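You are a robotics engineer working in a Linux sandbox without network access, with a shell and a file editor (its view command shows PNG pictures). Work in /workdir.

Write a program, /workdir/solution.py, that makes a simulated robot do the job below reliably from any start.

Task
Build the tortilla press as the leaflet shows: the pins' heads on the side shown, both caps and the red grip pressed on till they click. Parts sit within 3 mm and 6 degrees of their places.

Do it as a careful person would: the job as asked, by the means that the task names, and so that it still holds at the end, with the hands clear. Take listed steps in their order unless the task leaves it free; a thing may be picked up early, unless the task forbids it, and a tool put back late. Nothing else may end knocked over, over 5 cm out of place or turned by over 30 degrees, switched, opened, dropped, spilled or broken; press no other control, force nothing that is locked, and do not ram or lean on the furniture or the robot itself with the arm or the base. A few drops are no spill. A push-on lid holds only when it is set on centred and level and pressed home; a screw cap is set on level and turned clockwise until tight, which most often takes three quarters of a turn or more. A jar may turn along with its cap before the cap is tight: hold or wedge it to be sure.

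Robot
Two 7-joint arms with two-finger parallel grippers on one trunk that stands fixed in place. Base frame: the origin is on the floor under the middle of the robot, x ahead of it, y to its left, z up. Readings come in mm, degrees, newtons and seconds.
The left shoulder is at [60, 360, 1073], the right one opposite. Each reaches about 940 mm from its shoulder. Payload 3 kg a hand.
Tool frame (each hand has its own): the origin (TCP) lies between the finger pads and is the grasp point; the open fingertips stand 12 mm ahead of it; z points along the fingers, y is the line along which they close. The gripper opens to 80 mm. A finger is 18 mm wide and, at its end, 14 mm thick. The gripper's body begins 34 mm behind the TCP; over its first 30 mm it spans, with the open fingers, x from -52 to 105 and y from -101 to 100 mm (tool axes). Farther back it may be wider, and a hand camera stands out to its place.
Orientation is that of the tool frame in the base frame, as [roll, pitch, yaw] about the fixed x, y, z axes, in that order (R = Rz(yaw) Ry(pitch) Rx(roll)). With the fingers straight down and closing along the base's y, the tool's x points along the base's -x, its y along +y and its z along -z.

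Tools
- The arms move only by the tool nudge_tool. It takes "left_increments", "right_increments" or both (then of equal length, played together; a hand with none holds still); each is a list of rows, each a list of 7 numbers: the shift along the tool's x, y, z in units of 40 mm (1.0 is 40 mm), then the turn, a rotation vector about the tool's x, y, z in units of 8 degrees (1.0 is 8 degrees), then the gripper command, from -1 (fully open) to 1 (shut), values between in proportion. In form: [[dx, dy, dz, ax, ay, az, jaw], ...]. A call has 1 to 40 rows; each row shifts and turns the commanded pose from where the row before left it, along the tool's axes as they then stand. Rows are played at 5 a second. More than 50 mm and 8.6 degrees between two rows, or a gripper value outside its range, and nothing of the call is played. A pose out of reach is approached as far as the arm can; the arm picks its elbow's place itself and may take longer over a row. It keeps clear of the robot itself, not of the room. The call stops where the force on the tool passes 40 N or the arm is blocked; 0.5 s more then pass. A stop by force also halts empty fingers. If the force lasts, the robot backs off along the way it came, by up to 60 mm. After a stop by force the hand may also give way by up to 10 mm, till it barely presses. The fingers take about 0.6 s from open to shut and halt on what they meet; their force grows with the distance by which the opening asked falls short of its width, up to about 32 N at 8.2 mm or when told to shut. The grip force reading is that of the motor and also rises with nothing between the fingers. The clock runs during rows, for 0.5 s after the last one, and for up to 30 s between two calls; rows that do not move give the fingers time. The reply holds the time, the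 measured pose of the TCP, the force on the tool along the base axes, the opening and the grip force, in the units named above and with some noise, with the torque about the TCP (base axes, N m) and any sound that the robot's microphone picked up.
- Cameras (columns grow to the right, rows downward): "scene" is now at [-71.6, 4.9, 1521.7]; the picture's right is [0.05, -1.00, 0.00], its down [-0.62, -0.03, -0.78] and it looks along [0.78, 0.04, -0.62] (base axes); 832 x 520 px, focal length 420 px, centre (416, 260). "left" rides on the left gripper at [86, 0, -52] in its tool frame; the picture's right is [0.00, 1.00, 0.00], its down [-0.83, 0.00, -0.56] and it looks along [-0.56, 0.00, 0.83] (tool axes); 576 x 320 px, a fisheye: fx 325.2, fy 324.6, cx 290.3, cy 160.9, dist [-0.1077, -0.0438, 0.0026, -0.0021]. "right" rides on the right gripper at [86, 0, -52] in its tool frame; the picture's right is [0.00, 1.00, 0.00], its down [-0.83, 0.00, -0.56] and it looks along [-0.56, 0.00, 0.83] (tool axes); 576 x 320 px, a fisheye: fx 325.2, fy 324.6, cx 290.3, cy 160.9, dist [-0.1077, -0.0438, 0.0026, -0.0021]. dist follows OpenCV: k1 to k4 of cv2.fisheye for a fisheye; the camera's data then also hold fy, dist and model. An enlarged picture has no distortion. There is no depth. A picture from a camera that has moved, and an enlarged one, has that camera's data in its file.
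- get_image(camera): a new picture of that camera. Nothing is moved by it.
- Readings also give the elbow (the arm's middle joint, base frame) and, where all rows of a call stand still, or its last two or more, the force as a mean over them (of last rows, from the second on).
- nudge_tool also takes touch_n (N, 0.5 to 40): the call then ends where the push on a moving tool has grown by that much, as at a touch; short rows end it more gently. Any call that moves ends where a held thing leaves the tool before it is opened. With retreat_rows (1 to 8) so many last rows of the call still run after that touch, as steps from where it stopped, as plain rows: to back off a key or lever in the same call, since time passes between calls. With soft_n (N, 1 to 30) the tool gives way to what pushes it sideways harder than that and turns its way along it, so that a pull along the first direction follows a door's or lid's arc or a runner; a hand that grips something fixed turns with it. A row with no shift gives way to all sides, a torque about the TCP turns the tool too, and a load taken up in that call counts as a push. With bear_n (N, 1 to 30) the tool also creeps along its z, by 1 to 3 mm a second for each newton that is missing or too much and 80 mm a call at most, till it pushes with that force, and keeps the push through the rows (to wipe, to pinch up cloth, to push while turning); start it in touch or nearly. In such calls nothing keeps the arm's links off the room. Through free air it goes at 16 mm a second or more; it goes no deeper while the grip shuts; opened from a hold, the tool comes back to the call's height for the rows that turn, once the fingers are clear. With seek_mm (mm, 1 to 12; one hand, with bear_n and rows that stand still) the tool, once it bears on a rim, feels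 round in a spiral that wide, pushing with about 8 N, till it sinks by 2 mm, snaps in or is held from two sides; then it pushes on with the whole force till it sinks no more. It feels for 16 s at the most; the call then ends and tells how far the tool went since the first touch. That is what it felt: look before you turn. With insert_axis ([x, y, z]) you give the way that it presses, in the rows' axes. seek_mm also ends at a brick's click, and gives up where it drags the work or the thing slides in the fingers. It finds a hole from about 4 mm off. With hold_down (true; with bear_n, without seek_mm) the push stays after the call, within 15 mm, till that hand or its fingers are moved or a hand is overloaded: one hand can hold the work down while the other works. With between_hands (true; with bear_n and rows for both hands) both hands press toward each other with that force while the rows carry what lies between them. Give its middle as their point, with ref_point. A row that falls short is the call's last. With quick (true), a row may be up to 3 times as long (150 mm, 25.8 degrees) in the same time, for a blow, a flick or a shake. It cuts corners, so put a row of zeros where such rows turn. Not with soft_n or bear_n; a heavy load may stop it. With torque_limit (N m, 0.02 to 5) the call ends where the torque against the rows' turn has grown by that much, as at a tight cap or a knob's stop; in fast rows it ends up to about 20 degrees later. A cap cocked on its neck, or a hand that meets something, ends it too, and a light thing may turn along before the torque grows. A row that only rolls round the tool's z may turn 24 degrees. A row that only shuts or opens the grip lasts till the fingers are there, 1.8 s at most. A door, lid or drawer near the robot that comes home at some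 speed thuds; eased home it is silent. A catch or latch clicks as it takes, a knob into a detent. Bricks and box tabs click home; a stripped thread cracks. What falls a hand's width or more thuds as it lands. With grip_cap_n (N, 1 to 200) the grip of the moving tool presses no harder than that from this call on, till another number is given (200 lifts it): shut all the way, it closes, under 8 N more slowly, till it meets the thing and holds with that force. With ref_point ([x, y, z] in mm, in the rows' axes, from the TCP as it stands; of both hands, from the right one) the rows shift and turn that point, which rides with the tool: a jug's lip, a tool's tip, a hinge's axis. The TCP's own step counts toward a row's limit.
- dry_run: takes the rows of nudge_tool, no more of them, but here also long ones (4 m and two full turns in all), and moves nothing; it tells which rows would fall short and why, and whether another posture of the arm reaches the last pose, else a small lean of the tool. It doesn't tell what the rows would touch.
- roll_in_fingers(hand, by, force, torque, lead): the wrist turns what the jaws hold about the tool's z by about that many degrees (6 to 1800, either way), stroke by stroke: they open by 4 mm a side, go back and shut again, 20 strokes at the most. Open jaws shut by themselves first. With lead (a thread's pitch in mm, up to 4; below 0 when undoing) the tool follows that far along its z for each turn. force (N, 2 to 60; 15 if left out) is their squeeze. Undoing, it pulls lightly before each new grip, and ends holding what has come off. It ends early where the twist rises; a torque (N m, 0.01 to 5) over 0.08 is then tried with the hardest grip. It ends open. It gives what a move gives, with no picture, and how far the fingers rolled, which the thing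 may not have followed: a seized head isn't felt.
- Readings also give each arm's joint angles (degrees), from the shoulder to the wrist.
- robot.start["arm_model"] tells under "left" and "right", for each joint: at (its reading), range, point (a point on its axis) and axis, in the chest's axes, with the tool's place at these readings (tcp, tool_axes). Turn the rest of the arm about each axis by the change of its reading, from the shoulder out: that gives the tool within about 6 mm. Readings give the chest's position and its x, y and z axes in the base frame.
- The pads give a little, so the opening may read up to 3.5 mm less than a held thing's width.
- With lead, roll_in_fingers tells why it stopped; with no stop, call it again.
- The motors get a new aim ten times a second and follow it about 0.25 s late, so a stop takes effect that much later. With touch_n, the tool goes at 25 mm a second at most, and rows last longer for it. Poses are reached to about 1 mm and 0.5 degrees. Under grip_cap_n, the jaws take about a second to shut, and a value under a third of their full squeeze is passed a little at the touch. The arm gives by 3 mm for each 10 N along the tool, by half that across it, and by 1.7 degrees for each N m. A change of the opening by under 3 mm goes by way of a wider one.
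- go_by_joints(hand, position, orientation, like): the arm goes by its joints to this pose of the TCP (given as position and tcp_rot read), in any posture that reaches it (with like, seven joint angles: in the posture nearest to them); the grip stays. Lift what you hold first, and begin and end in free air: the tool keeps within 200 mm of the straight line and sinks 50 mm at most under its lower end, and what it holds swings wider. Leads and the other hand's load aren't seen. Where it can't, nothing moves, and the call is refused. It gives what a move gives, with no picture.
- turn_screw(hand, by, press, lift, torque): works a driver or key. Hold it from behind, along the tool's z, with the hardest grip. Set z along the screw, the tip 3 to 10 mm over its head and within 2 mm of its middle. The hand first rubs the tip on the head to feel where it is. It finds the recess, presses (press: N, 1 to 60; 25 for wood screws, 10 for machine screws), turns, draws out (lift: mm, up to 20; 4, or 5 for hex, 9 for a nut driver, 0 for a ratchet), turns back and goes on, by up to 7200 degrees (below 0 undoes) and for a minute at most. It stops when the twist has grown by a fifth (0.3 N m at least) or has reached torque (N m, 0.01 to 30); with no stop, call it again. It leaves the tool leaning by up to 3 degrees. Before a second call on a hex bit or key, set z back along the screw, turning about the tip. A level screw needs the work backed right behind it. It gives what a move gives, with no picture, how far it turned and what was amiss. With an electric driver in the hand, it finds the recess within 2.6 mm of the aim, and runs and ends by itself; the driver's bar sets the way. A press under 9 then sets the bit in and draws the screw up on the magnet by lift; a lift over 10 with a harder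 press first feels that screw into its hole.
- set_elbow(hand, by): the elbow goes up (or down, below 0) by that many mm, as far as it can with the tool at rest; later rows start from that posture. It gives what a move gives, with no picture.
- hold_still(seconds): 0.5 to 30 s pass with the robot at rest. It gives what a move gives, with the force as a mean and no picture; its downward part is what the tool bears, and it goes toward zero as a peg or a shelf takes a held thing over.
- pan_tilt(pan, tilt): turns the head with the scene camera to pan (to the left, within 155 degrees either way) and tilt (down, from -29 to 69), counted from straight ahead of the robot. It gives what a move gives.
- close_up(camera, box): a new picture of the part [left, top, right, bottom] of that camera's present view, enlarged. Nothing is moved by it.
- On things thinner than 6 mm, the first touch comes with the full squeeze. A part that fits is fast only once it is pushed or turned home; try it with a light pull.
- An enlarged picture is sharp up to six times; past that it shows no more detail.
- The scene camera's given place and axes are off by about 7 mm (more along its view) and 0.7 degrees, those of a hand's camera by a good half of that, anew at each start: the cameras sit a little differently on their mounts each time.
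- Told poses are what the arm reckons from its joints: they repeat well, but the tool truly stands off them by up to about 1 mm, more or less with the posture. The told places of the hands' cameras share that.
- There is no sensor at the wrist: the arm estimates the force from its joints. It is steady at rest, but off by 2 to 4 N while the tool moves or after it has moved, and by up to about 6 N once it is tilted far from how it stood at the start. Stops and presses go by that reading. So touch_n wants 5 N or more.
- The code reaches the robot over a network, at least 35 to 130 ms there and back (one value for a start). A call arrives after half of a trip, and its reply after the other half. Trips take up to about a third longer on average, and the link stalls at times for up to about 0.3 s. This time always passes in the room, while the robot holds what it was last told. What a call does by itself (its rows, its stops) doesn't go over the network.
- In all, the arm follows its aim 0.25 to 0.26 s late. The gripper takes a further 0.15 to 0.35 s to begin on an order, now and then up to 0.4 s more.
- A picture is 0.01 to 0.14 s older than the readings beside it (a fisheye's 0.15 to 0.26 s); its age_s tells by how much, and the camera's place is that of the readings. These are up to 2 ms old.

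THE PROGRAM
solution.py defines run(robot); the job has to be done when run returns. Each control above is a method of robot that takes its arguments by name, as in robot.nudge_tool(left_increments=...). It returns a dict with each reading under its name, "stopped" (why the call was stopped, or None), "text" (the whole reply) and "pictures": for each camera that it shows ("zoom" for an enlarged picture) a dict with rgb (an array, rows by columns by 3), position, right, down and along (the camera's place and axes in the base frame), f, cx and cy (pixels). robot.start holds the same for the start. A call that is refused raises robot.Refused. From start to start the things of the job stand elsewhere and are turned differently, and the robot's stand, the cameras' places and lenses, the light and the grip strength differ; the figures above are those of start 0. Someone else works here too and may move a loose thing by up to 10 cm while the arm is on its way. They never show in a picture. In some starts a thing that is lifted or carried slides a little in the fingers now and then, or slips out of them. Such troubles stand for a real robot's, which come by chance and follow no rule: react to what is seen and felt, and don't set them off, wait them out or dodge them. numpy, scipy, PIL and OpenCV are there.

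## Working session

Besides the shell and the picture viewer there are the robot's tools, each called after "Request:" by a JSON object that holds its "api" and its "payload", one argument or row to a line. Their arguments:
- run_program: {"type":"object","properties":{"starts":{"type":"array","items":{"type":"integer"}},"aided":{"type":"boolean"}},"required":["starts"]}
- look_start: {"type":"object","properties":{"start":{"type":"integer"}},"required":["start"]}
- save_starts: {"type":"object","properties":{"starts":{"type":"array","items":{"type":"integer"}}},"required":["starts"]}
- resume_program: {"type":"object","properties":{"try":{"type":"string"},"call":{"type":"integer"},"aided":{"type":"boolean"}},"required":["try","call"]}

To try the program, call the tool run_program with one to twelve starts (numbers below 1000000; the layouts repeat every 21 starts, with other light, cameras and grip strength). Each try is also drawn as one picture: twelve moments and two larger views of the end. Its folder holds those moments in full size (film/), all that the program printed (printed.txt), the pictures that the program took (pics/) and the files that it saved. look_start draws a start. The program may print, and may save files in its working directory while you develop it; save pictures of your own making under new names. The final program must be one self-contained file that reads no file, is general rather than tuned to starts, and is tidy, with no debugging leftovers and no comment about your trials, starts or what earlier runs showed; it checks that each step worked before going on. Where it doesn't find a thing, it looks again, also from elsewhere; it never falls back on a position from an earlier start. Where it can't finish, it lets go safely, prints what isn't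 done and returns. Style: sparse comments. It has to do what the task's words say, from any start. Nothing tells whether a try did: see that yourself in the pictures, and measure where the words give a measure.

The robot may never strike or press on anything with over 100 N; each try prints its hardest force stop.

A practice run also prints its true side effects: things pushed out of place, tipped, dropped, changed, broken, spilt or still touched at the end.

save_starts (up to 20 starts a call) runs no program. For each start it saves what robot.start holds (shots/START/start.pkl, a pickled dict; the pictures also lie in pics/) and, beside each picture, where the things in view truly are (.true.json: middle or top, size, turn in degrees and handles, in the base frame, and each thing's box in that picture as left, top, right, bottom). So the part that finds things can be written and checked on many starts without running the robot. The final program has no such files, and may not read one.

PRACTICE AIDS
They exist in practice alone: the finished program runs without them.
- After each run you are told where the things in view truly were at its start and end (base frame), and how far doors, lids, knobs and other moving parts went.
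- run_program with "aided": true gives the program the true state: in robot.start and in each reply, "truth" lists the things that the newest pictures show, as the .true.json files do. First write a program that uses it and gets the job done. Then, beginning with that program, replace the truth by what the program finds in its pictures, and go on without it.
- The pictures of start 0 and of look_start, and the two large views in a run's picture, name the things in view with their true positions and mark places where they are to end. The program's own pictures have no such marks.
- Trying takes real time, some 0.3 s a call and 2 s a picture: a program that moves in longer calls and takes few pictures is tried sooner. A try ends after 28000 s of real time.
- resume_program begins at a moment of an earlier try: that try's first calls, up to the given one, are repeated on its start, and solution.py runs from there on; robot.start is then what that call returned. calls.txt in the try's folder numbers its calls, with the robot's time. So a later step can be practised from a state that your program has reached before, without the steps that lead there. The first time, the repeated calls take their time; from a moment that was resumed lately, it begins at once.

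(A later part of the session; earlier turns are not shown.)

```bash
cd /workdir; cat src/c_room.py
```

```text
# ---------------------------------------------------------------- the counter and what lies on it

COUNTER_HEIGHT, COUNTER_DEPTH = 915, 480
TINTS = {'base': 'brown', 'plate': 'brown', 'block': 'teal', 'lever': 'beech', 'grip': 'red', 'rest': 'beech',
         'cap': 'brass', 'pin': 'steel'}
PIN_SLOTS = [frame((0, y, 14.7)) for y in (-28, 28)]


def stances(kind):
    """The ways in which a part can lie on a level face; the usual one comes first."""
    usual = frame((0, 0, SHAPES[kind].height))
    return {'pin': [frame((0, 0, 7.4), rot(Y * 4))],
            'cap': [usual, frame((0, 0, 10), rot(Y * 90)), frame((0, 0, 10), rot(Y * -90))],
            'block': [usual, frame((0, 0, 20), rot(Y * 90)), frame((0, 0, 28), rot(X * 90))],
            'lever': [usual, frame((0, 0, 16), rot(X * 90))]}.get(kind, [usual])


def camera_pose(picture):
    axes = Rotation.from_matrix(np.c_[picture['right'], picture['down'], picture['along']]).as_matrix()
    return frame(picture['position'], axes)


class Room:
    """What is known of the counter and the things on it."""

    def __init__(self):
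        kinds = ['leaflet', 'base', 'plate', 'block', 'lever', 'grip', 'rest', 'cap', 'cap', 'pin', 'pin']
        self.things = [Thing(kind) for kind in kinds]
        self.leaflet, self.base, self.plate, self.block, self.lever, self.grip, self.rest = self.things[:7]
        self.top, self.front, self.right = COUNTER_HEIGHT, None, None
        self.misses = []

    def known(self, *but):
        return [t for t in self.things if t.local is not None and t not in but]

    def others(self, thing):
        return [t for t in self.known(thing) if t.carrier is not thing]

    def floor_at(self, x, y):
        """The height of what lies under a point: the counter, the base or the plate on it."""
        slabs = [t for t in (self.base, self.plate) if t.local is not None
                 and t.shape.solids[0].distance(apply(inv(t.pose), [[x, y, t.pose[2, 3] + 10]]))[0] < 0]
        return max([self.top] + [t.pose[2, 3] + t.shape.solids[0].hi[2] for t in slabs])

    def cover(self, thing, riders_only=False):
        """What may hide a thing, for any pose that it is tried in."""
        def shapes(T):
            return [(t.shape, T @ t.local if t.carrier is thing else t.pose) for t in self.known(thing)
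                    if t.carrier is thing or not riders_only]
        return shapes

    def find_counter(self, shot):
        """The front edge is the long line that has the widest blank stretch behind it; it ends at the right corner."""
        xs, ys = np.arange(330, 1000, 2.0), np.arange(550, -800, -2.0)
        strength = cv2.dilate(edge_maps(shot.from_above(shot.rgb, xs, ys, self.top))[4], np.ones((3, 1)))
        rows, columns = np.indices(strength.shape, np.float32)
        sheared = np.array([shot.sample(strength, np.dstack([columns, rows + slope * ys / 2]))
                            for slope in np.linspace(-0.06, 0.06, 31)])
        lines = np.percentile(sheared[..., ys > -300], 25, axis=2)
        marked = np.r_[np.flatnonzero(lines.max(0) > 0.25), len(xs)]
        if len(marked) < 2 or np.diff(marked).max() < 100:
            raise Setback('the edge of the counter is not in view')
        last = marked[np.diff(marked).argmax()]
        near = slice(max(last - 5, 0), last + 1)
        slope, row = np.unravel_index(sheared[:, near][..., ys > -300].mean(2).argmax(), lines[:, near].shape)
        line = sheared[slope, near][row]
        self.front, self.right = xs[near][row], ys[np.where(ys > -200, 0, line - 0.2).cumsum().argmax()]

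    def settle(self, shots, thing, T, reach, slack=1.0):
        """Fits the pose of a thing that lies on something; slack is how well its height is known."""
        tilt = 2.5 if thing.kind == 'pin' else 0.3
        return fit(shots, thing.shape, T, (10, 10, slack, tilt, tilt, 5), reach, cover=self.cover(thing))

    def match(self, shot, thing, guess, reach, turn, slack=1.0):
        """The best pose near a guess, and a merit from 0 to 1."""
        shape = thing.shape
        step = max(min(shape.radius / 9, 4.5) * (1 if reach > 12 else 0.6), 1.5 / shot.scale(guess[None, :3, 3]))
        yaws = spread(turn, min(np.degrees(1.3 * step / shape.radius), 8))
        shifts = grid(spread(reach, step), spread(reach, step), [0])
        found = search(shot, shape, [turned(guess, Z * a) for a in yaws], shifts, step,
                       self.cover(thing, turn > 20))
        best = guess, 0
        for score, T in found:
            if score > 0.8 * found[0][0]:
                T, support = self.settle([shot], thing, T, step, slack)
                best = max(best, (T, np.sqrt(score * support)), key=lambda b: b[1])
        return best

    def spots(self, shot, thing, z, count=4):
        """Where the picture has the colour of a thing, apart from the things that are accounted for."""
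        free = np.ones(shot.rgb.shape[:2], np.float32)
        for other in self.others(thing):
            for solid in other.shape.solids:
                outline = cv2.convexHull(shot.project(apply(other.pose, solid.edges[:, 0])).astype(np.int32))
                if solid.colour in (None, TINTS[thing.kind]) or thing.kind == 'pin':
                    cv2.fillConvexPoly(free, outline, 0)
        xs, ys = self.front + np.arange(0, COUNTER_DEPTH, 2.0), self.right + np.arange(0, 1300, 2.0)
        view = shot.from_above(shot.rgb, xs, ys, z)
        heat = likeness(chroma(view) - shot.grey, TINTS[thing.kind])
        heat *= shot.from_above(cv2.erode(free, np.ones((7, 7)), borderValue=0), xs, ys, z)
        edgy = np.max(edge_maps(view), 0)
        heat *= edgy if thing.kind == 'pin' else np.minimum(cv2.GaussianBlur(edgy, (0, 0), 12) * 25, 1)
        heat = cv2.GaussianBlur(heat, (0, 0), thing.shape.radius / 5, borderType=cv2.BORDER_CONSTANT)
        for _ in range(count):
            i, j = np.unravel_index(heat.argmax(), heat.shape)
            yield xs[i], ys[j]
            cv2.circle(heat, (int(j), int(i)), int(thing.shape.radius / 2.5 + 4), 0, -1)

    def is_free(self, thing, T):
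        if apply(T, thing.shape.centre)[0] > self.front + COUNTER_DEPTH:
            return False
        return all(t.shape.distance(apply(inv(t.pose) @ T, thing.shape.skin)).min() > -7
                   and norm(t.pose[:3, 3] - T[:3, 3]) > 8 for t in self.others(thing))

    def guesses(self, shot, thing):
        """Poses to start from when a thing could be anywhere, each with how far to shift and turn it."""
        if thing.kind == 'leaflet':
            for y in range(0, 800, 160):
                yield level(self.front + 285, y, self.top), 90, 4
            return
        if thing.kind == 'pin' and self.rest.local is not None:
            for slot in PIN_SLOTS:
                yield self.rest.pose @ slot, 6, 4
        for stance in stances(thing.kind):
            height = apply(stance, thing.shape.centre)[2] if thing.shape.radius < 100 else 25
            for x, y in self.spots(shot, thing, self.top + height):
                yield level(x, y, self.top) @ stance, 0.35 * thing.shape.radius + 9, 180
        if thing.kind in ('cap', 'pin', 'block', 'grip'):
            for slab, stance in itertools.product((self.plate, self.base), stances(thing.kind)):
                if slab.local is not None:
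                    z = slab.pose[2, 3] + slab.shape.solids[0].hi[2]
                    for x, y in self.spots(shot, thing, z + stance[2, 3]):
                        if abs(self.floor_at(x, y) - z) < 1:
                            yield level(x, y, z) @ stance, 0.35 * thing.shape.radius + 9, 180

    def find(self, shot, thing, slack, close=False):
        """Looks for a thing all over a picture; from afar, not where a closer look has missed it twice."""
        best, before = (None, 0.45), thing.local
        misses = np.reshape([p for kind, p in self.misses if kind == thing.kind and not close], (-1, 3))
        thing.local = None
        if thing is self.rest and not any(t.kind == 'pin' for t in self.known()):
            thing.shape = SHAPES['full rest']
        for guess, reach, turn in self.guesses(shot, thing):
            T, merit = self.match(shot, thing, guess, reach, turn, slack)
            if merit > best[1] and self.is_free(thing, T) and (norm(misses - T[:3, 3], axis=1) < 10).sum() < 2:
                best = T, merit
            if best[1] > (0.55 if thing.kind == 'pin' else 0.68):
                break
        thing.shape = SHAPES[thing.kind]
        thing.local = before if best[0] is None and thing in (self.base, self.leaflet) else best[0]
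        return best[0] is not None

    def survey(self, shot, slack=2.0):
        """Confirms where the loose things were, and looks all over the counter for those that are not there."""
        loose = [t for t in self.things if t.carrier is None]
        lost = [t for t in loose if t.local is None]
        for thing in [t for t in loose if t not in lost]:
            T, merit = self.match(shot, thing, thing.pose, 8, 3, slack)
            if merit < 0.52 or sum(k == thing.kind and norm(p - T[:3, 3]) < 10 for k, p in self.misses) > 1:
                lost.append(thing)
            elif apart(T, thing.pose)[0] > 4:
                thing.pose = T
        for thing in lost:
            if thing not in (self.base, self.leaflet):
                thing.local = None
        for thing in sorted(lost, key=self.things.index):
            self.find(shot, thing, slack)

    def register(self, shot, seen):
        """The error in the pose of the scene camera, from where its picture puts the base and where that truly is."""
        T, support = fit([shot], self.base.shape, seen, (6, 6, 9, 0.6, 0.6, 0.6), 2, shot.pose[:3, :3],
                         self.base.pose, shot.pose[:3, 3], self.cover(self.base))
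        return inv(shot.pose) @ self.base.pose @ inv(T) @ shot.pose
```

```bash
cd /workdir; cat src/e_plan.py
```

```text
# ---------------------------------------------------------------- choosing grasps and ways

# Where a part may be held: the point, the axis that the fingers close along (None: any across a round part),
# the width, and how far ahead of the TCP the point may lie.
DEEP, ANY = (2, 3.5, 5, 6.5), (2, 4, 6.5, 9, 11)
HOLDS = {
    'plate': [((7, 0, 30.5), Y, 32, DEEP)],
    'block': [((0, 0, 0), Y, 56, ANY), ((0, 0, 0), X, 40, ANY), ((0, 0, 0), Z, 30, ANY)],
    'lever': [((-5, 0, 0), Y, 32, ANY), ((-35, 0, 0), Y, 32, ANY), ((30, 0, 0), Y, 32, ANY), ((0, 0, 0), Z, 22, ANY)],
    'grip': [((-5, 0, 0), None, 28, DEEP)],
    'cap': [((-3, 0, 0), None, 22, DEEP)],
    'pin': [((-42, 0, 0), None, 22, DEEP), ((-39.5, 0, 0), X, 18, (17, 18))],
}
# In the leaflet's order: where each part belongs on the base, the way that it goes in, and from how far.
SEATS = {
    'plate': (frame((-17.9, 0, 32.6)), -Z, 86),
    'low pin': (level(-109.2, -2.7, 62.6, 90), Y, 84),
    'low cap': (level(-109.2, 43.6, 62.3, -90), -Y, 18),
    'block': (frame((53.8, 0, 67.8)), -Z, 20),
    'lever': (frame((-10.8, 0, 94)), -Z, 34),
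    'high pin': (level(105.2, -2.7, 94, 90), Y, 84),
    'high cap': (level(105.2, 43.6, 93.7, -90), -Y, 18),
    'grip': (frame((-152.3, 0, 94)), X, 35),
}
UNDER = {'block': 'plate', 'grip': 'lever'}
AIM_OFF = {'plate': 0.5, 'lever': -2}
BERTH, LONG_TURN = 140, 40
BASE_PLAY = (1.5, 1.5, 0.6, 0.1, 0.1, 0.3)
FLIPS = {'block': [rot(Z * 180), rot(X * 180), rot(Y * 180)], 'lever': [rot(X * 180)]}


def backed(T, distance):
    return T @ frame((0, 0, -distance))


class Grasp:
    def __init__(self, tool, thing, width):
        self.tool, self.width = tool, width
        self.held = inv(tool) @ thing.pose
        self.opening = min(width + (11 if thing.kind == 'pin' else 16), 80)
        self.back = 140 if thing.shape.radius > 100 else 75


class Planner:
    def __init__(self, room):
        self.room, self.bend = room, 50

    def gap(self, points, ignore=()):
        """The least room left between padded points and the counter, the walls and the things."""
        room, p, padding = self.room, points[:, :3], points[:, 3]
        free = np.minimum(np.maximum(p[:, 2] - room.top, room.front - 10 - p[:, 0]), room.front + 495 - p[:, 0])
        free = np.minimum(free, np.maximum(p[:, 1] - (room.right - 52), room.front - 220 - p[:, 0]))
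        for thing in room.known(*ignore):
            T = thing.pose
            near = norm(p - apply(T, thing.shape.centre), axis=1) < thing.shape.radius + 40
            if near.any():
                distance = thing.shape.distance(apply(inv(T), p[near])) - (10 if thing is room.leaflet else 0)
                free[near] = np.minimum(free[near], distance)
        return (free - padding).min()

    def hand_gap(self, tool, opening, load=None, ignore=()):
        points = hand_points(opening)
        if load is not None:
            points = np.vstack([points, np.c_[apply(load.local, load.shape.skin), np.zeros(len(load.shape.skin))]])
        return self.gap(np.c_[apply(tool, points[:, :3]), points[:, 3]], [load, *ignore])

    def link_gap(self, arm, joints):
        """The room that the elbow and the forearm keep from what stands to the right of the counter."""
        balls = arm.links(joints)
        out = balls[:, :2] * [-1, 1] + [self.room.front - 220, 45 - self.room.right]
        return (np.where(out.min(1) > 0, norm(out, axis=1), out.max(1)) - balls[:, 3]).min()

    def postures(self, arm, T):
        """The postures for a pose that keep the arm clear, the one with the highest elbow first."""
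        for inward in (0, 15, 30, 45):
            if (joints := arm.posture(T, inward)) is None:
                return
            if self.link_gap(arm, joints) > (18 if arm.load else 25):
                yield joints

    def reaches(self, arm, *poses):
        """Whether the arm gets to these poses. While a grasp is still to be chosen, some reach is kept in reserve."""
        for T in poses:
            if arm.sign * T[1, 3] < arm.sign * PARKING[-arm.sign][1, 3] + 100:
                return False
            joints = next(self.postures(arm, T), None)
            if joints is None or (joints[3] < self.bend and not arm.load):
                return False
        return True

    def fits(self, arm, tool, openings, ignore=()):
        least = -0.5 if arm.load else 0
        return self.reaches(arm, tool) and all(self.hand_gap(tool, o, ignore=ignore) > least for o in openings)

    def leeways(self, arm, postures):
        """How well postures keep from the furniture and from the ends of the joints' ranges, up to a score of 20."""
        return [min(self.link_gap(arm, joints), 4 * arm.spare(joints), 20) for joints in postures]

    def elbow_swing(self, arm, path, stops, ends):
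        """At which stop on a path the arm had best change its posture, and to which; also the leeway that it then has."""
        def free(a, b):
            return all(self.hand_gap(arm.forward(a + s * (b - a))[0], arm.opening, arm.load) > 18 for s in (0.2, 0.5, 0.8))

        ahead = [arm.joints] + arm.track(arm.joints, path)
        before = [20] * (stops[0] + 1) + self.leeways(arm, ahead[stops[0] + 1:])
        awkward = ends and norm(arm.elbow(ahead[-1]) - arm.elbow(ends[0])) > 90
        best, needed = (0, None, min(before)), min(before) + (-1 if awkward else 6)
        for end in ends:
            if needed < 20:
                back = arm.track(end, path[::-1] + [arm.pose])[::-1]
                after = self.leeways(arm, back)
                for stop in stops:
                    leeway = min(before[:stop + 1] + after[stop:])
                    if leeway > needed and abs(back[stop][2]) < 70 and free(ahead[stop], back[stop]):
                        best, needed = (stop, back[stop], leeway), leeway
        return best

    def viewpoint(self, arm, point, distance):
        for tilt, heading in itertools.product((0, 12, 24), (180, 150, 210, 120, 240)):
            R = pointing(heading, tilt)
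            tool = frame(point - R @ apply(MOUNT, Z * distance), R)
            if self.reaches(arm, tool) and self.hand_gap(tool, 80) > 25:
                return tool
        return None

    def grasps(self, thing):
        """Ways to take a thing as it lies, the plainest first; each comes as a list of ever shallower grasps."""
        T, options = thing.pose, []
        liked = {'pin': 12, 'cap': 12}.get(thing.kind, 0)
        for rank, (point, axis, width, rises) in enumerate(HOLDS[thing.kind]):
            if axis is not None:
                closings = [T[:3, :3] @ axis] if abs(T[2, :3] @ axis) < 0.3 else []
            elif abs(T[2, 0]) < 0.5:
                closings = [unit(np.cross(Z, T[:3, 0]))]
            else:
                closings = [T[:3, :3] @ rot(X * a) @ Z for a in (0, 60, 120)]
            for closing, side, tilt, lean in itertools.product(
                    closings, (1, -1), (0, 6, -6, 12, -12, 18, -18, 25, 33, 42),
                    (0, 4, -4, 8, -8) if axis is None else (0,)):
                heading = np.degrees(np.arctan2(-side * closing[0], side * closing[1]))
                facing = rot(Z * heading)[:, 0] @ T[:3, 0] > 0
                cost = 10 * rank + abs(tilt - liked) / 3 + abs(lean) + 5 * facing
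                options.append((cost, apply(T, point), width, rises, heading, tilt, lean))
        for _, point, width, rises, heading, tilt, lean in sorted(options, key=lambda o: o[0]):
            yield [Grasp(backed(frame(point, pointing(heading, tilt, lean)), rise), thing, width) for rise in rises]

    def grasp(self, arm, thing, usable):
        """The plainest grasp that is free, in reach and good for what comes next."""
        if norm(thing.pose[:3, 3] - arm.hubs[0]) > 950:
            return None
        for depths in self.grasps(thing):
            if usable(depths[-1]) and self.reaches(arm, depths[0].tool, backed(depths[-1].tool, 40)):
                free = (g for g in depths
                        if all(self.hand_gap(backed(g.tool, d), g.opening) > 0 for d in (0, 12, 30, 60)))
                if grasp := next(filter(usable, itertools.islice(free, 2)), None):
                    return grasp
        return None

    def seating(self, arm, thing, held, width, seat, on=None):
        """The pose of the hand when what it holds is home, or None if it can't bring it there."""
        home, way, distance = SEATS[seat]
        base = self.room.base.pose if on is None else on
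        home, way = base @ home, base[:3, :3] @ way
        if period := thing.shape.period:
            tool = home @ inv(held)
            sideways = np.cross(Z, home[:3, 0])
            away = np.sign(sideways[0]) if thing.kind != 'grip' else 1
            lean = away * np.degrees(np.arctan2(tool[:3, 2] @ sideways, -tool[2, 2]))
            leans = (0, 10, -10) if thing.kind == 'grip' else (8, 16, 24, 32, 0)
            tools = [turned(tool, home[:3, 0] * away * (a - lean), home[:3, 3]) for a in leans]
        else:
            tools = [home @ frame(R=flip) @ inv(held) for flip in [np.eye(3)] + FLIPS.get(thing.kind, [])]
        if abs(held[1, 0]) > 0.5 and period:
            return None
        if thing.kind == 'cap' and (tools[0][:3, 0] @ way > 0 or tools[0][:3, 2] @ way < -0.03):
            return None
        spare = 3 if thing.kind == 'pin' else 0
        for tool in tools:
            if (tool[2, 2] < -0.5 and self.fits(arm, shifted(tool, -way * spare), (width, width + 9), [thing])
                    and self.fits(arm, shifted(tool, -way * distance), (width,), [thing])):
                return tool
        return None

    def good_for(self, arm, thing, seat):
        """A test whether a grasp lets the hand bring a thing to a seat."""
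        answers = {}

        def usable(grasp):
            key = tuple(np.round(grasp.held[:3] * [20, 20, 20, 1]).ravel())
            if key not in answers:
                answers[key] = self.seating(arm, thing, grasp.held, grasp.width, seat) is not None
            return answers[key]
        return usable

    def places(self, thing, near):
        """Free poses for a thing on the counter, those near a point first."""
        room, stance = self.room, stances(thing.kind)[0]
        spots = grid(room.front + np.arange(45, 240, 25), np.arange(-400, 600, 25))
        for x, y in sorted(spots, key=lambda spot: norm(spot - near[:2])):
            for yaw in (0, -45, -90, 45, 90, 135, -135, 180):
                T = level(x, y, room.top, yaw) @ stance
                points = apply(T, thing.shape.skin)
                if points[:, 0].min() > room.front + 22 and points[:, 1].min() > room.right + 30 and all(
                        t.shape.distance(apply(inv(t.pose), points)).min() > 24 for t in room.known(thing)):
                    yield T

    def setting_down(self, arm, thing, held, width, place):
        """The pose of the hand that leaves a thing in a place, on whichever face is down now; or None."""
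        if thing.kind == 'pin':
            place = level(*place[:2, 3], self.room.top + 9.5, yaw_of(place))
        rolls = np.arange(0, 360, thing.shape.period or 360)
        flips = [rot(X * a) for a in rolls] + FLIPS.get(thing.kind, [])
        tools = sorted((place @ frame(R=flip) @ inv(held) for flip in flips), key=lambda T: T[2, 2])
        return next((T for T in tools[:2] if T[2, 2] < -0.8 and self.reaches(arm, backed(T, 50))
                     and self.fits(arm, shifted(T, Z), (width, width + 9), [thing])), None)

    def dropping(self, arm, place):
        """A pose of the hand that brings what it holds, however that lies, close above a place; or None."""
        points = np.vstack([hand_points(arm.width)[:, :3], apply(arm.load.local, arm.load.shape.skin)])
        for heading in (180, 90, 270, 0):
            R = pointing(heading)
            tool = frame([*(place[:3, 3] - R @ arm.load.local[:3, 3])[:2], self.room.top + 2 - (points @ R[2]).min()], R)
            if self.reaches(arm, tool, backed(tool, 50)) and self.hand_gap(tool, min(80, arm.width + 12), arm.load) > 0:
                return tool
        return None

    def relay(self, giver, taker, thing, usable):
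        """A grasp for one hand, and a place to leave the thing in, from where a hand gets a usable grasp."""
        first, home = self.grasp(giver, thing, bool), thing.pose
        thing.pose = stances(thing.kind)[0]
        hopeful = first and any(usable(depths[-1]) for depths in self.grasps(thing))
        thing.pose = home
        if not hopeful:
            return None
        middle = np.array([self.room.front + 70, 250 * giver.sign if giver is taker else 0])
        for place in itertools.islice(self.places(thing, middle), 150):
            if self.setting_down(giver, thing, first.held, first.width, place) is not None:
                thing.pose = place
                second = self.grasp(taker, thing, usable)
                thing.pose = home
                if second:
                    return place
        return None

    def within_reach(self, arm, T):
        inward = unit((arm.hubs[0] - T[:3, 3]) * [1, 1, 0])
        return next((U for U in (shifted(T, inward * d) for d in range(0, 160, 20))
                     if arm.posture(U) is not None), T)

    def way(self, arm, goal, stride, then):
        """A path to a goal from where the hand can go on to another pose: in two parts, with a posture between them.

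        The way to a pose that is near is straight; any other goes up, across and down, as low as is safe.
        """
        start, opening, room = arm.pose, max(arm.opening, arm.asked), self.room
        beyond, ends = arm.leg(goal, then, 25), list(self.postures(arm, then))

        def gaps(path):
            return (self.hand_gap(T, opening, arm.load) for T in thinned(np.array(path), 24))

        def raised(T, height, back, aside):
            back = np.clip(T[0, 3] - room.front - (80 if arm.load else -100), 0, back)
            return self.within_reach(arm, shifted(T, [-back, -arm.sign * aside, max(0, room.top + height - T[2, 3])]))

        at_ends = min(gaps([start, goal]))
        if np.all(np.array(apart(start, goal)) < (130, 20)):
            path = arm.leg(start, goal, min(stride, 12))
            if all(g > min(at_ends - 1, 8) for g in gaps(arm.leg(start, goal, 6))) \
                    and min(self.leeways(arm, arm.track(arm.joints, path + beyond))) > 0:
                return [], None, path
        for aside, height, back in itertools.product((0, 120), (60, 90, 125, 160, 200, 250), (0, 90)):
            high = [raised(T, height, back, aside) for T in (start, goal)]
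            across = arm.leg(*high, stride, ends[0] if ends else None)
            least = min(14, min(gaps(high)) - 1) if height > 160 else 14
            if all(g > least for g in gaps(across)):
                up, down = (arm.leg(a, b, min(stride, 16)) if apart(a, b)[0] > 1 else []
                            for a, b in ((start, high[0]), (high[1], goal)))
                if all(g > min(at_ends, 6 if aside else 0) - 1 for g in gaps([start] + up + down)):
                    path = up + across + down
                    stop, joints, leeway = self.elbow_swing(arm, path + beyond, range(len(up), len(up + across) + 1), ends)
                    if leeway > 4:
                        return path[:stop], joints, path[stop:]
        raise Setback(f'there is no free way for the {arm.side} hand')

    def slide_gap(self, path):
        """The least room that the base keeps from loose things on its way along these poses."""
        room, least = self.room, np.inf
        slab = room.base.shape.solids[0]
        rim = thinned(slab.edges[:, 0], 16)
        for thing in room.known(room.base):
            for T in path:
                if thing.carrier is None and norm(T[:3, 3] - apply(thing.pose, thing.shape.centre)) < thing.shape.radius + 190:
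                    least = min(least, slab.distance(apply(inv(T) @ thing.pose, thing.shape.skin)).min(),
                                thing.shape.distance(apply(inv(thing.pose) @ T, rim)).min())
        return least

    def slides(self, yaw, wanted_y):
        """Free ways to slide the base to the front of the counter and turn it to a yaw, the best first.

        A long turn is a stroke of its own, made on the spot where there is most room for it.
        """
        start = self.room.base.pose
        (x, y, z), now = start[:3, 3], yaw_of(start)
        front, by = self.room.front + BERTH, wrap(yaw - now + 90) - 90
        margin = min(8, self.slide_gap([start]) - 2)

        def line(*stops):
            return [level(*(a[:2] + (b[:2] - a[:2]) * s), z, a[2] + (b[2] - a[2]) * s)
                    for a, b in zip(np.array(stops), np.array(stops)[1:])
                    for s in np.linspace(0, 1, int(max(norm(b[:2] - a[:2]) / 5, abs(b[2] - a[2]) / 2)) + 2)[1:]]

        def tightness(hub):
            gap = self.slide_gap([level(*hub, z, now + a) for a in np.linspace(0, by, 25)])
            return abs(hub[1] - y) / 50 - min(gap, 20) - 0.8 * hub[0]

        if abs(by) > LONG_TURN:
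            hubs = sorted(grid(front + np.array([5, -3]), y + spread(100, 5)), key=tightness)[:8]
            routes = [[(*hub, now + np.sign(by) * LONG_TURN), (*hub, now + by)] for hub in hubs[:3] if norm(hub - (x, y)) < 15]
            routes += [[*via, (*hub, now)] for hub in hubs for via in ([], [(hub[0], y, now)])]
        else:
            ends = sorted(wanted_y + spread(130, 10), key=lambda v: abs(v - wanted_y - 1))
            routes = ([*via, (front, end, now + by)] for end in ends if self.slide_gap([level(front, end, z, yaw)]) > 12
                      for via in ([], [(front, y, now + by)], [(x, end, now + by)]))
        paths = (line((x, y, now), *route) for route in routes)
        return (path for path in paths if self.slide_gap(path[::3]) > margin)

    def base_holds(self, path):
        """Holds on a pair of posts, each with the opening to ask for and the part of a path that it is good for."""
        base = self.room.base
        turns = np.cumsum(wrap(np.diff([yaw_of(T) for T in [base.pose] + path])))
        pairs = sorted([(-109.2, 0, 64), (105.2, 0, 82)], key=lambda p: apply(base.pose, p)[0])
        pairs += [(40, 0, 97)] * (sum(t.kind == 'pin' and t.carrier is base for t in self.room.things) == 2)
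        if abs(turns[-1]) > LONG_TURN:
            # A plain grip slips in a long turn. Set aslant, the fingers take the tall posts like a spanner.
            for heading in (180, 0):
                yield frame((105.2, 0, 82), pointing(heading - 51.5 * np.sign(turns[-1]))), 53, path
        for tilt, point, heading in itertools.product((0, 18), pairs, (180, 0)):
            yield frame(point, pointing(heading, tilt)), 0, path[:(abs(turns) <= LONG_TURN).sum()]

    def drag(self, arms, whole):
        """The hand, hold and opening that take the base farthest along a path, and that part of the path."""
        base, best = self.room.base, (None, None, None, [])
        riders = [base] + [t for t in self.room.things if t.carrier is base]
        arms = sorted(arms, key=lambda a: norm(a.hubs[0] - whole[len(whole) // 2][:3, 3]))
        for (hold, opening, path), arm in itertools.product(self.base_holds(whole), arms):
            tool = base.pose @ hold
            if len(path) > len(best[3]) and self.fits(arm, tool, [80, 68 if opening else 80]) \
                    and self.fits(arm, backed(tool, 75), [80]):
                count, roll = 0, arm.posture(tool)[6]
                for index in [*range(4, len(path) - 1, 5), len(path) - 1]:
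                    tool = path[index] @ hold
                    if not self.fits(arm, tool, [80], riders) or not self.reaches(arm, backed(tool, 50)):
                        break
                    roll, before = arm.posture(tool)[6], roll
                    if abs(roll - before) > 90:
                        break
                    count = index + 1
                if count > len(best[3]):
                    best = arm, hold, opening, path[:count]
        return best
```

```bash
cd /workdir; cat src/d_arm.py; cat dev.py; cat lg.sh fk.sh
```

```text
# ---------------------------------------------------------------- the arms and cameras

MOUNT = frame((86.1, 0, -51.6), Rotation.from_matrix([[0, -0.827, -0.5622], [1, 0, 0], [0, -0.5622, 0.827]]).as_matrix())
DOWN = np.diag([1.0, -1, -1])


def hull_points(x0, x1, y0, y1, z0, z1, step, padding):
    points = grid(*[np.linspace(a, b, int(np.ceil((b - a) / step)) + 1) for a, b in ((x0, x1), (y0, y1), (z0, z1))])
    points = points[((points == points.min(0)) | (points == points.max(0))).any(1)]
    return np.c_[points, np.full(len(points), padding)]


# Boxes round the hand in the tool frame, each with a spacing for points on it and the room that these are to keep.
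HAND_BOXES = [(-22, 22, -101, 101, -60, -34, 9, 2), (-32, 32, -101, 101, -100, -60, 16, 4),
              (-52, -30, -17, 17, -90, -34, 9, 2), (74, 111, -14, 14, -85, -48, 9, 4),
              (32, 74, -9, 9, -110, -68, 12, 3), (-50, 50, -50, 50, -280, -100, 30, 8)]
FINGER_BOXES = [(-9, 9, 0, 14, -6, 9, 4, 0.7), (-6, 6, 0, 13, 11, 12, 4, 0.7),
                (-10, 10, 10, 21, -14, -13, 5, 1), (-10, 10, 13, 27, -33, -21, 6, 1)]
PALM, FINGER = (np.vstack([hull_points(*box) for box in boxes]) for boxes in (HAND_BOXES, FINGER_BOXES))
HAND, KNUCKLE = (Shape([Solid(rect(*box[:4]), 2, *box[4:6]) for box in HAND_BOXES[:n]], step=50) for n in (6, 1))


def hand_points(opening):
    finger = FINGER + [0, opening / 2, 0, 0]
    return np.vstack([PALM, finger, finger * [1, -1, 1, 1]])


def pointing(heading, tilt=0, lean=0):
    """Fingers down with the camera toward a heading; tilt lowers the camera, lean turns about the heading."""
    return rot(Z * heading) @ rot(X * lean) @ rot(Y * tilt) @ DOWN


HEAD_POSES = [(7, 36), (0, 40), (13, 33)]
PARKING = {1: frame((400, 480, 1270), pointing(180)), -1: frame((400, -275, 1270), pointing(180))}


class Arm:
    """One arm: its readings, its kinematics and its camera."""

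    def __init__(self, side, start):
        self.side, self.sign = side, 1 if side == 'left' else -1
        model, chest = start['arm_model'][side], frame(start['chest position'], np.array(start['chest axes']).T)
        self.zero, self.limits = np.array(model['at']), np.array(model['range'])
        self.hubs, self.axes = apply(chest, model['point']), unit(np.array(model['axis']) @ chest[:3, :3].T)
        self.tool = chest @ frame(model['tcp'], Rotation.from_matrix(np.array(model['tool_axes']).T).as_matrix())
        self.roll_sense = np.sign(self.axes[6] @ self.tool[:3, 2])
        self.lens = start['pictures'][side]
        self.mount, self.grey = MOUNT, grey_of(self.lens['rgb'])
        self.size = np.array(self.lens['rgb'].shape[1::-1])
        self.asked, self.load, self.width = 80, None, None
        self.read(start)

    def read(self, reply):
        def value(name):
            return np.array(reply[f'{self.side}_{name}'], float)
        self.pose = frame(value('position'), Rotation.from_euler('xyz', value('tcp_rot'), degrees=True).as_matrix())
        self.joints, self.force = value('joint angles'), value('contact_force')
        self.opening = float(value('gripper_width'))

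    def forward(self, joints):
        turns = rot(self.axes * (joints - self.zero)[:, None])
        R, p, axes, hubs = np.eye(3), np.zeros(3), np.zeros((7, 3)), np.zeros((7, 3))
        for i in range(7):
            axes[i], hubs[i] = R @ self.axes[i], R @ self.hubs[i] + p
            R = R @ turns[i]
            p = hubs[i] - R @ self.hubs[i]
        return frame(p, R) @ self.tool, axes, hubs

    def correction(self, joints, goal, swivel=None):
        """The least change of the joints toward a pose, and how far off it is; swivel is for the third joint."""
        T, axes, hubs = self.forward(joints)
        pull, twist = (0, 0) if swivel is None else (50, np.radians(swivel - joints[2]))
        error = np.r_[goal[:3, 3] - T[:3, 3], 200 * np.radians(turn_of(goal @ inv(T))), pull * twist]
        J = np.vstack([np.cross(axes, T[:3, 3] - hubs).T, 200 * axes.T, pull * np.eye(7)[2]])
        step = np.degrees(np.linalg.solve(J.T @ J + 20 * np.eye(7), J.T @ error))
        return step * min(1, 25 / (abs(step).max() + 1e-9)), norm(error)

    def spare(self, joints):
        return np.minimum(joints - self.limits[:, 0], self.limits[:, 1] - joints).min()

    def posture(self, goal, inward=0):
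        """Joint angles for a pose, with the elbow up or swung inward by some degrees; None if it is out of reach."""
        out = goal[:3, 3] - self.hubs[0]
        if norm(out) > 920:
            return None
        joints = np.array([-self.sign * np.degrees(np.arctan2(out[1], out[0])), 25, 0, 80, 0, 90, 0])
        joints[6] = self.roll_sense * turn_of(inv(self.forward(joints)[0]) @ goal)[2]
        for _ in range(16):
            step, error = self.correction(joints, goal, -inward)
            if error < 1:
                joints[6] = wrap(joints[6] - self.limits[6].mean()) + self.limits[6].mean()
                return joints if self.spare(joints) > 9 and joints[3] > 36 else None
            joints = joints + step
            joints[3] = max(joints[3], 30)
        return None

    def track(self, joints, path):
        """The postures that the arm takes along a path."""
        postures = []
        for T in path:
            for _ in range(3):
                joints = joints + self.correction(joints, T)[0]
            postures.append(joints)
        return postures

    def elbow(self, joints):
        return self.forward(joints)[2][3]

    def links(self, joints):
        """Balls round the elbow and the forearm."""
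        _, axes, hubs = self.forward(joints)
        along = hubs[4] + np.outer(np.linspace(0, 1, 6), axes[4] * (axes[4] @ (hubs[3] - hubs[4])))
        return np.c_[np.vstack([along, hubs[3] + 55 * axes[3], hubs[3] - 55 * axes[3]]), np.full(8, 60)]

    def leg(self, start, end, stride, like=None):
        """Poses along a straight line; a long roll goes the way round that the wrist allows in the end posture."""
        tip = swing(start[:3, 2], end[:3, 2])
        roll = turn_of(start[:3, :3].T @ rot(-tip) @ end[:3, :3])[2]
        like = self.posture(end) if like is None and abs(roll) > 20 else like
        if like is not None:
            a = self.posture(start) if apart(start, self.pose)[1] > 5 else None
            wanted = self.roll_sense * (like - (self.joints if a is None else a))[6]
            roll = wanted + wrap(roll - wanted)
        shift = end[:3, 3] - start[:3, 3]
        n = int(max(1, np.ceil(max(norm(shift) / stride, np.hypot(norm(tip), roll) / 7))))
        shares = np.cumsum([0.4] + [1] * n + [0.4]) / (n + 0.8) if n > 2 else np.arange(1, n + 1) / n
        return [frame(start[:3, 3] + s * shift, rot(s * tip) @ start[:3, :3] @ rot(Z * s * roll)) for s in shares]

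    def rows(self, poses):
        steps = [inv(a) @ b for a, b in zip([self.pose] + poses, poses)]
        return [[*map(float, s[:3, 3] / 40), *map(float, turn_of(s) / 8), 1 - self.asked / 40] for s in steps]

    def pixels(self, points):
        """Where points lie in the fisheye picture."""
        lens, q = self.lens, apply(inv(self.pose @ self.mount), points)
        angle = np.minimum(np.arctan2(norm(q[:, :2], axis=1), q[:, 2]), 1.1)
        radius = angle * (1 + sum(k * angle ** (2 * i + 2) for i, k in enumerate(lens['dist'])))
        return unit(q[:, :2]) * radius[:, None] * [lens['f'], lens['fy']] + [lens['cx'], lens['cy']]

    def sees(self, point):
        return np.all(abs(self.pixels([point]) - self.size / 2) < self.size / 2)

    def box(self, points, widest):
        """The part of the picture that holds these points."""
        pixels = self.pixels(points)
        lo, hi = np.clip(pixels.min(0) - 6, 0, self.size), np.clip(pixels.max(0) + 6, 0, self.size)
        half = np.minimum(np.clip((hi - lo).max(), 90, widest), self.size) / 2
        middle = np.clip((lo + hi) / 2, half, self.size - half)
        return [int(v) for v in np.r_[middle - half, middle + half]]


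class Body:
    """The calls to the robot."""

    def __init__(self, robot):
        self.robot = robot
        self.left, self.right = self.arms = [Arm(side, robot.start) for side in ('left', 'right')]
        self.scene, self.scene_error, self.clicks = robot.start['pictures']['scene'], np.eye(4), 0

    def other(self, arm):
        return self.left if arm is self.right else self.right

    def call(self, name, **arguments):
        try:
            reply = getattr(self.robot, name)(**arguments)
        except self.robot.Refused as refusal:
            raise Setback(f'{name} was refused: {refusal}') from None
        if 'left_position' in reply:
            for arm in self.arms:
                arm.read(reply)
        heard = reply['text'].partition('heard:')[2].partition('\n')[0]
        self.clicks += ('snap' in heard or 'click' in heard) - ('pop' in heard)
        return reply

    def play(self, paths, pause=0, **options):
        """Plays a path for each arm given; tells why it was stopped, if it was."""
        length = max(map(len, paths.values())) + pause
        rows = {arm: arm.rows(path + (path[-1:] or [arm.pose]) * (length - len(path))) for arm, path in paths.items()}
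        for first in range(0, length, 40):
            chunk = {f'{arm.side}_increments': rows[arm][first:first + 40] for arm in rows}
            if stopped := self.call('nudge_tool', **chunk, **options)['stopped']:
                return stopped
        return None

    def follow(self, arm, path):
        stopped = self.play({arm: path}, 1)
        distance, angle = apart(arm.pose, path[-1])
        if stopped or distance > 12 or angle > 4:
            raise Setback(f'the {arm.side} hand did not get to its place ({stopped})')

    def go(self, arm, goal, stride=25):
        self.follow(arm, arm.leg(arm.pose, goal, stride))

    def trim(self, arm, goal, within=0.6):
        for _ in range(3):
            if np.all(np.array(apart(arm.pose, goal)) < (within, 0.7 * within)):
                break
            self.go(arm, goal, 10)

    def feel(self, arm, goal, force=8, stride=5):
        """Goes straight toward a pose and stops at a touch; tells whether it touched."""
        return bool(self.play({arm: arm.leg(arm.pose, goal, stride)}, touch_n=force))

    def swing_elbow(self, arm, joints):
        """Takes another posture with the hand in the same pose."""
        turn = Rotation.from_matrix(arm.pose[:3, :3]).as_euler('xyz', degrees=True)
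        self.call('go_by_joints', hand=arm.side, position=arm.pose[:3, 3].tolist(), orientation=turn.tolist(),
                  like=joints.tolist())

    def set_jaws(self, arm, opening):
        arm.asked = float(opening)
        self.play({arm: []}, 3)

    def shut(self, arm, opening=0):
        """Closes the fingers gently, then squeezes."""
        arm.asked = float(opening)
        self.play({arm: []}, 1, grip_cap_n=12)
        self.play({arm: []}, 3, grip_cap_n=200)

    def zoom(self, camera, box):
        return self.call('close_up', camera=camera, box=box)['pictures']['zoom']

    def shoot(self, arm, points, widest=np.inf):
        picture = self.zoom(arm.side, arm.box(points, widest))
        return Shot(picture['rgb'], picture['f'], (picture['cx'] - 0.5, picture['cy'] - 0.5), arm.pose @ arm.mount,
                    arm.grey, [(finger_shape(arm.opening), arm.pose), (KNUCKLE, arm.pose)])

    def shoot_scene(self, points):
        whole, size = self.scene, np.array(self.scene['rgb'].shape[1::-1])
        q = apply(inv(camera_pose(whole) @ self.scene_error), points)
        pixels = whole['f'] * q[:, :2] / q[:, 2:] + [whole['cx'], whole['cy']]
        half = size * np.clip(((np.ptp(pixels, axis=0) + 8) / size).max(), 1 / 6, 1) / 2
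        middle = np.clip((pixels.min(0) + pixels.max(0)) / 2, half, size - half)
        picture = self.zoom('scene', [int(v) for v in np.r_[middle - half, middle + half]])
        hands = [(shape, arm.pose) for arm in self.arms for shape in (HAND, finger_shape(arm.opening))]
        return Shot(picture['rgb'], picture['f'], (picture['cx'] - 0.5, picture['cy'] - 0.5),
                    camera_pose(picture) @ self.scene_error, grey_of(whole['rgb']), hands)

    def calibrate(self, arm):
        """Finds how the camera sits on the hand from where it sees the finger pads."""
        best = 0
        for opening in (80, 68, 56):
            if opening != arm.asked:
                self.set_jaws(arm, opening)
            fingers = finger_shape(arm.opening)
            shot = self.shoot(arm, apply(arm.pose, grid([-14, 14], [-1, 1], [-6, 12]) * [1, arm.opening / 2 + 22, 1]))
            shot.pose, shot.screen = MOUNT, []
            (_, T), = search(shot, fingers, [np.eye(4)], grid(*[spread(11, 1)] * 3), 1)
            T, support = fit([shot], fingers, T, (4, 4, 4, 0.4, 0.3, 0.4), 1, prior=np.eye(4))
            if support > best:
                best, arm.mount = support, inv(T) @ MOUNT
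            if best > 0.75:
                break

    def panorama(self, ahead):
        """The scene picture with enlarged tiles set in along the counter."""
        self.scene = whole = self.call('get_image', camera='scene')['pictures']['scene']
        height, width = whole['rgb'].shape[:2]
        rgb = cv2.resize(whole['rgb'], None, fx=3, fy=3, interpolation=cv2.INTER_CUBIC).astype(np.float32)
        f, centre, pose = 3 * whole['f'], 3 * np.array([whole['cx'], whole['cy']]) - 0.5, camera_pose(whole)
        for left, y in ((24, 650), (264, 100), (504, -400)):
            q = apply(inv(pose), [ahead, y, COUNTER_HEIGHT + 20])
            top = int(np.clip(whole['cy'] + whole['f'] * q[1] / q[2] - 85, 0, height - 170))
            tile = self.zoom('scene', [left, top, left + 272, top + 170])
            scale = f / tile['f']
            warp = np.c_[scale * np.eye(2), centre - scale * (np.array([tile['cx'], tile['cy']]) - 0.5)]
            fade = np.pad(np.ones(np.array(tile['rgb'].shape[:2]) - 40, np.float32), 20, 'linear_ramp')
            fade, tile = (cv2.warpAffine(image, warp, (3 * width, 3 * height)) for image in (fade, tile['rgb']))
            gain = np.median((rgb[fade > 0.99][::9] + 1) / (tile[fade > 0.99][::9] + 1.0), 0)
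            rgb += fade[..., None] * (tile * gain.astype(np.float32) - rgb)
        return Shot(np.clip(rgb, 0, 255).astype(np.uint8), f, centre, pose @ self.scene_error, grey_of(whole['rgb']))
import os, pickle, time, traceback, re
np.set_printoptions(precision=1, suppress=True, linewidth=200)
DEV = dict(n=0, job=None, fits=[], truth={}, depth=0, t=0)
def say(*a): print(f"[{DEV['n']} {DEV['t']:.0f}s]", *a, flush=True)
def pp(T): return f"{T[:3,3]} r{turn_of(T)}"
_call = Body.call
def call(self, name, **k):
    DEV['n'] += 1
    before = [(a.joints, a.pose) for a in self.arms]
    r = _call(self, name, **k)
    DEV['reply'] = r
    if name == 'nudge_tool': DEV.setdefault('moves', []).append((DEV['n'], before, k, [(a.joints, a.pose) for a in self.arms], r['stopped']))
    DEV['t'] = r.get('t', DEV['t'])
    if r.get('truth'):
        DEV['truth'] = r['truth']
    extra = [l for l in r['text'].split('\n') if not re.match(r'(t|left_|right_|chest|head pan|stops so|left joints|right joints)', l) or re.match('th', l)]
    if name == 'nudge_tool':
        arms = [a for a in self.arms if a.side + '_increments' in k]
        o = {x: v for x, v in k.items() if 'increments' not in x}
        extra = [e for e in extra if not e.startswith('stopped in')]
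        if (o and 'grip_cap_n' not in o) or extra or r['stopped'] or DEV.get('loud') or any(norm(a.force) > 8 for a in arms):
            say('  nudge', len(k[arms[0].side + '_increments']), o or '', *[f"{a.side[0]} {a.pose[:3,3]} F{a.force} w{a.opening:.1f}" for a in arms], (r['stopped'] or '')[:70], *extra)
    elif name not in ('close_up', 'get_image'): say('  ', name, *extra)
    return r
Body.call = call
_init = Shot.__init__
def init(self, *a, **k):
    _init(self, *a, **k); self.n = DEV['n']
Shot.__init__ = init
_fit = fit
def name_of(shape): return next((k for k, v in SHAPES.items() if v is shape), 'fingers')
def overlay(shot, shape, T, cover):
    im = shot.rgb.copy(); p, n, w = shot.edges(shape, T, cover, 500)
    if len(p):
        for q, a in zip(shot.project(apply(T, p)), w): cv2.circle(im, tuple(np.round(q * 8).astype(int)), 6, (0, 255, 0) if a == 1 else (0, 160, 255), -1, cv2.LINE_AA, 3)
    return im
def fit(shots, shape, T, sigmas, reach, axes=np.eye(3), prior=None, pivot=None, cover=lambda T: ()):
    U, s = _fit(shots, shape, T, sigmas, reach, axes, prior, pivot, cover)
    if shots[0].size[0] < 1000:
        DEV['fits'].append(dict(shots=[dict(n=h.n, f=h.f, centre=h.centre, pose=h.pose, grey=h.grey, screen=[('hand' if a is HAND else 'knuckle' if a is KNUCKLE else name_of(a), a.lo, b) for a, b in h.screen]) for h in shots],
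                                kind=name_of(shape), T=T, U=U, support=s, sigmas=sigmas, reach=reach, axes=axes, prior=prior, pivot=pivot, cover=[(name_of(a), b) for a, b in cover(U)]))
        if traceback.extract_stack()[-2].name != 'settle':
            say('  fit', traceback.extract_stack()[-2].name, name_of(shape), [h.n for h in shots], f'{s:.2f}', 'moved', (U - T)[:3, 3] @ axes, turn_of(U @ inv(T)) @ axes)
    return U, s
def truth_of(thing):
    c = apply(thing.pose, thing.shape.centre)
    L = [t for t in DEV['truth'] if t['name'].split()[-1] == thing.kind]
    if not L: return ''
    t = min(L, key=lambda t: norm(np.array(t['centre']) - c)); return f"err {c - t['centre']} yaw {wrap(yaw_of(thing.pose) - t['yaw'], 90):.0f} tilt {t['tilt']}"
_match = Room.match
def match(self, shot, thing, *a, **k):
    T, m = _match(self, shot, thing, *a, **k)
    if shot.size[0] < 1000: say('  match', thing.kind, f'{m:.2f}', (T - a[0])[:3, 3], turn_of(T @ inv(a[0])))
    return T, m
Room.match = match
def traced(cls, name, after=None):
    f = getattr(cls, name)
    def g(self, *a, **k):
        say(name, *[getattr(x, 'side', getattr(x, 'kind', x)) for x in a if isinstance(x, (Arm, Thing, str, int, float))])
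        r = f(self, *a, **k)
        if after: after(self, r, *a)
        return r
    setattr(cls, name, g)
def things(self, *a):
    say('   top', round(self.room.top, 1), 'front', self.room.front, 'right', self.room.right)
    for t in self.room.things: say('   ', t.kind, 'LOST' if t.local is None else f'{t.pose[:3,3]} {yaw_of(t.pose):.0f} {truth_of(t)}')
traced(Worker, 'first_look', things); traced(Worker, 'overview', things)
traced(Worker, 'inspect', lambda s, r, arm, t, *a: say('   ->', t.pose[:3, 3], f'{yaw_of(t.pose):.1f}', truth_of(t)))
traced(Worker, 'pick', lambda s, r, arm, t, *a: say('   holds', t.kind, f'w {arm.opening}', t.local[:3, 3], 'joints', arm.joints))
traced(Builder, 'sight', lambda s, r, arm, seat: say('   in base', pp(inv(SEATS[seat][0]) @ inv(s.base.pose) @ arm.load.pose), truth_of(arm.load), '| base', truth_of(s.base)))
traced(Builder, 'measure', lambda s, r, shot, t, seat: say('   error', seat, r, *s.error(t, seat), truth_of(t), '| base', truth_of(s.base)))
for n in ('put_down', 'slide_base', 'locate_base', 'let_go', 'free_hands', 'look_about'): traced(Worker, n)
for n in ('slide_in', 'back_pin', 'straighten', 'review', 'butt_lever'): traced(Builder, n)
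_press = Builder.press
def press(self, *a):
    say('press'); DEV['loud'] = 0; r = _press(self, *a); DEV['loud'] = 0; return r
Builder.press = press
_follow = Body.follow
def follow(self, arm, path):
    try: return _follow(self, arm, path)
    finally:
        q = arm.posture(path[-1])
        g = DEV['job'].plan.link_gap(arm, arm.joints) if DEV['job'].room.right else 99
        if q is None or norm(arm.elbow(q) - arm.elbow(arm.joints)) > 110 or g < 15: say('   DRIFT', arm.side, arm.joints, 'planned', q, f'gap {g:.0f}')
Body.follow = follow
_sb = Setback.__init__
def sb(self, *a):
    _sb(self, *a); say('SETBACK', *a); DEV.setdefault('sb', []).append((DEV['n'], *a))
Setback.__init__ = sb
def snapshot(J):
    R = J.room; idx = lambda t: None if t is None else R.things.index(t)
    return dict(n=DEV['n'], start=DEV['start'], room=(R.top, R.front, R.right), scene=J.body.scene, scene_error=J.body.scene_error,
                things=[(t.local, getattr(t.carrier, 'side', 'base') if t.carrier else None) for t in R.things],
                arms=[(a.mount, a.asked, idx(a.load), a.width) for a in J.body.arms], fitted={k: idx(t) for k, t in J.fitted.items()})
def restore(J, S):
    R = J.room; R.top, R.front, R.right = S['room']; J.body.scene, J.body.scene_error = S['scene'], S['scene_error']
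    for t, (l, c) in zip(R.things, S['things']): t.local, t.carrier = l, c and getattr(J, c)
    for a, (m, k, l, w) in zip(J.body.arms, S['arms']): a.mount, a.asked, a.load, a.width = m, k, None if l is None else R.things[l], w
    J.fitted = {k: R.things[i] for k, i in S['fitted'].items()}
_step = Builder.step
def step(self, seat):
    if seat == DEV.get('until'): raise KeyboardInterrupt
    say('STEP', seat, f'cpu {time.process_time():.0f}')
    pickle.dump(snapshot(self), open(f"ck_{seat.replace(' ', '_')}_{DEV['n']}.pkl", 'wb'))
    return _step(self, seat)
Builder.step = step
def run(robot):
    cfg = open('/workdir/dev.cfg').read().split('\n') if os.path.exists('/workdir/dev.cfg') else ['', '']
    DEV['until'] = cfg[1]
    if cfg[0] and 'arm_model' not in robot.start or cfg[0] and robot.start.get('t', 1) > 0:
        S = pickle.load(open(cfg[0], 'rb')); robot.start = S['start']; DEV['n'] = S['n']
        J = Builder(robot); restore(J, S); J.ready = True; J.body.call('hold_still', seconds=0.5)
    else: J = Builder(robot)
    DEV['start'] = robot.start; DEV['job'] = J
    if os.path.exists('/workdir/hook.py'): exec(open('/workdir/hook.py').read(), globals())
    try: J.build()
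    except KeyboardInterrupt: say('until')
    except Exception: print(traceback.format_exc()[-500:])
    pickle.dump(DEV['fits'], open('fits.pkl', 'wb')); pickle.dump((robot.start['arm_model'], DEV.get('moves')), open('moves.pkl', 'wb')); print(('.' * 99 + '\n') * 15); say('END', len(J.fitted), DEV.get('sb', []), f'cpu {time.process_time():.0f}')
#!/bin/bash
# usage: lg.sh run from to [width]
awk -v a=$2 -v b=$3 '{ if (match($0,/^\[[0-9]+/)) n=substr($0,2,RLENGTH-1)+0; if (n>=a && n<=b) print }' runs/$1*/printed.txt | grep -v "^Setback\|^\.\.\.\." | sed -e 's/(right hand)//; s/(left hand)//; s/the force on the tool changed by as much as was asked.*/TOUCH/; s/the force on the tool changed by as mu/TOUCH/; s/  */ /g; s/{.touch_n.: \([0-9]*\)}/t\1/' | cut -c1-${4:-170}
#!/bin/bash
(python3 fake.py $1 0 1 2 3 4 5 6 7 8 9 > /tmp/fa.txt 2>&1 & python3 fake.py $1 10 11 12 13 14 15 16 17 18 19 > /tmp/fb.txt 2>&1; wait; cat /tmp/fa.txt /tmp/fb.txt | cut -c1-${2:-220} | awk '{k=$4; c[k]++; if ($1!="BAD" || c[k]%4==1) print}')
```

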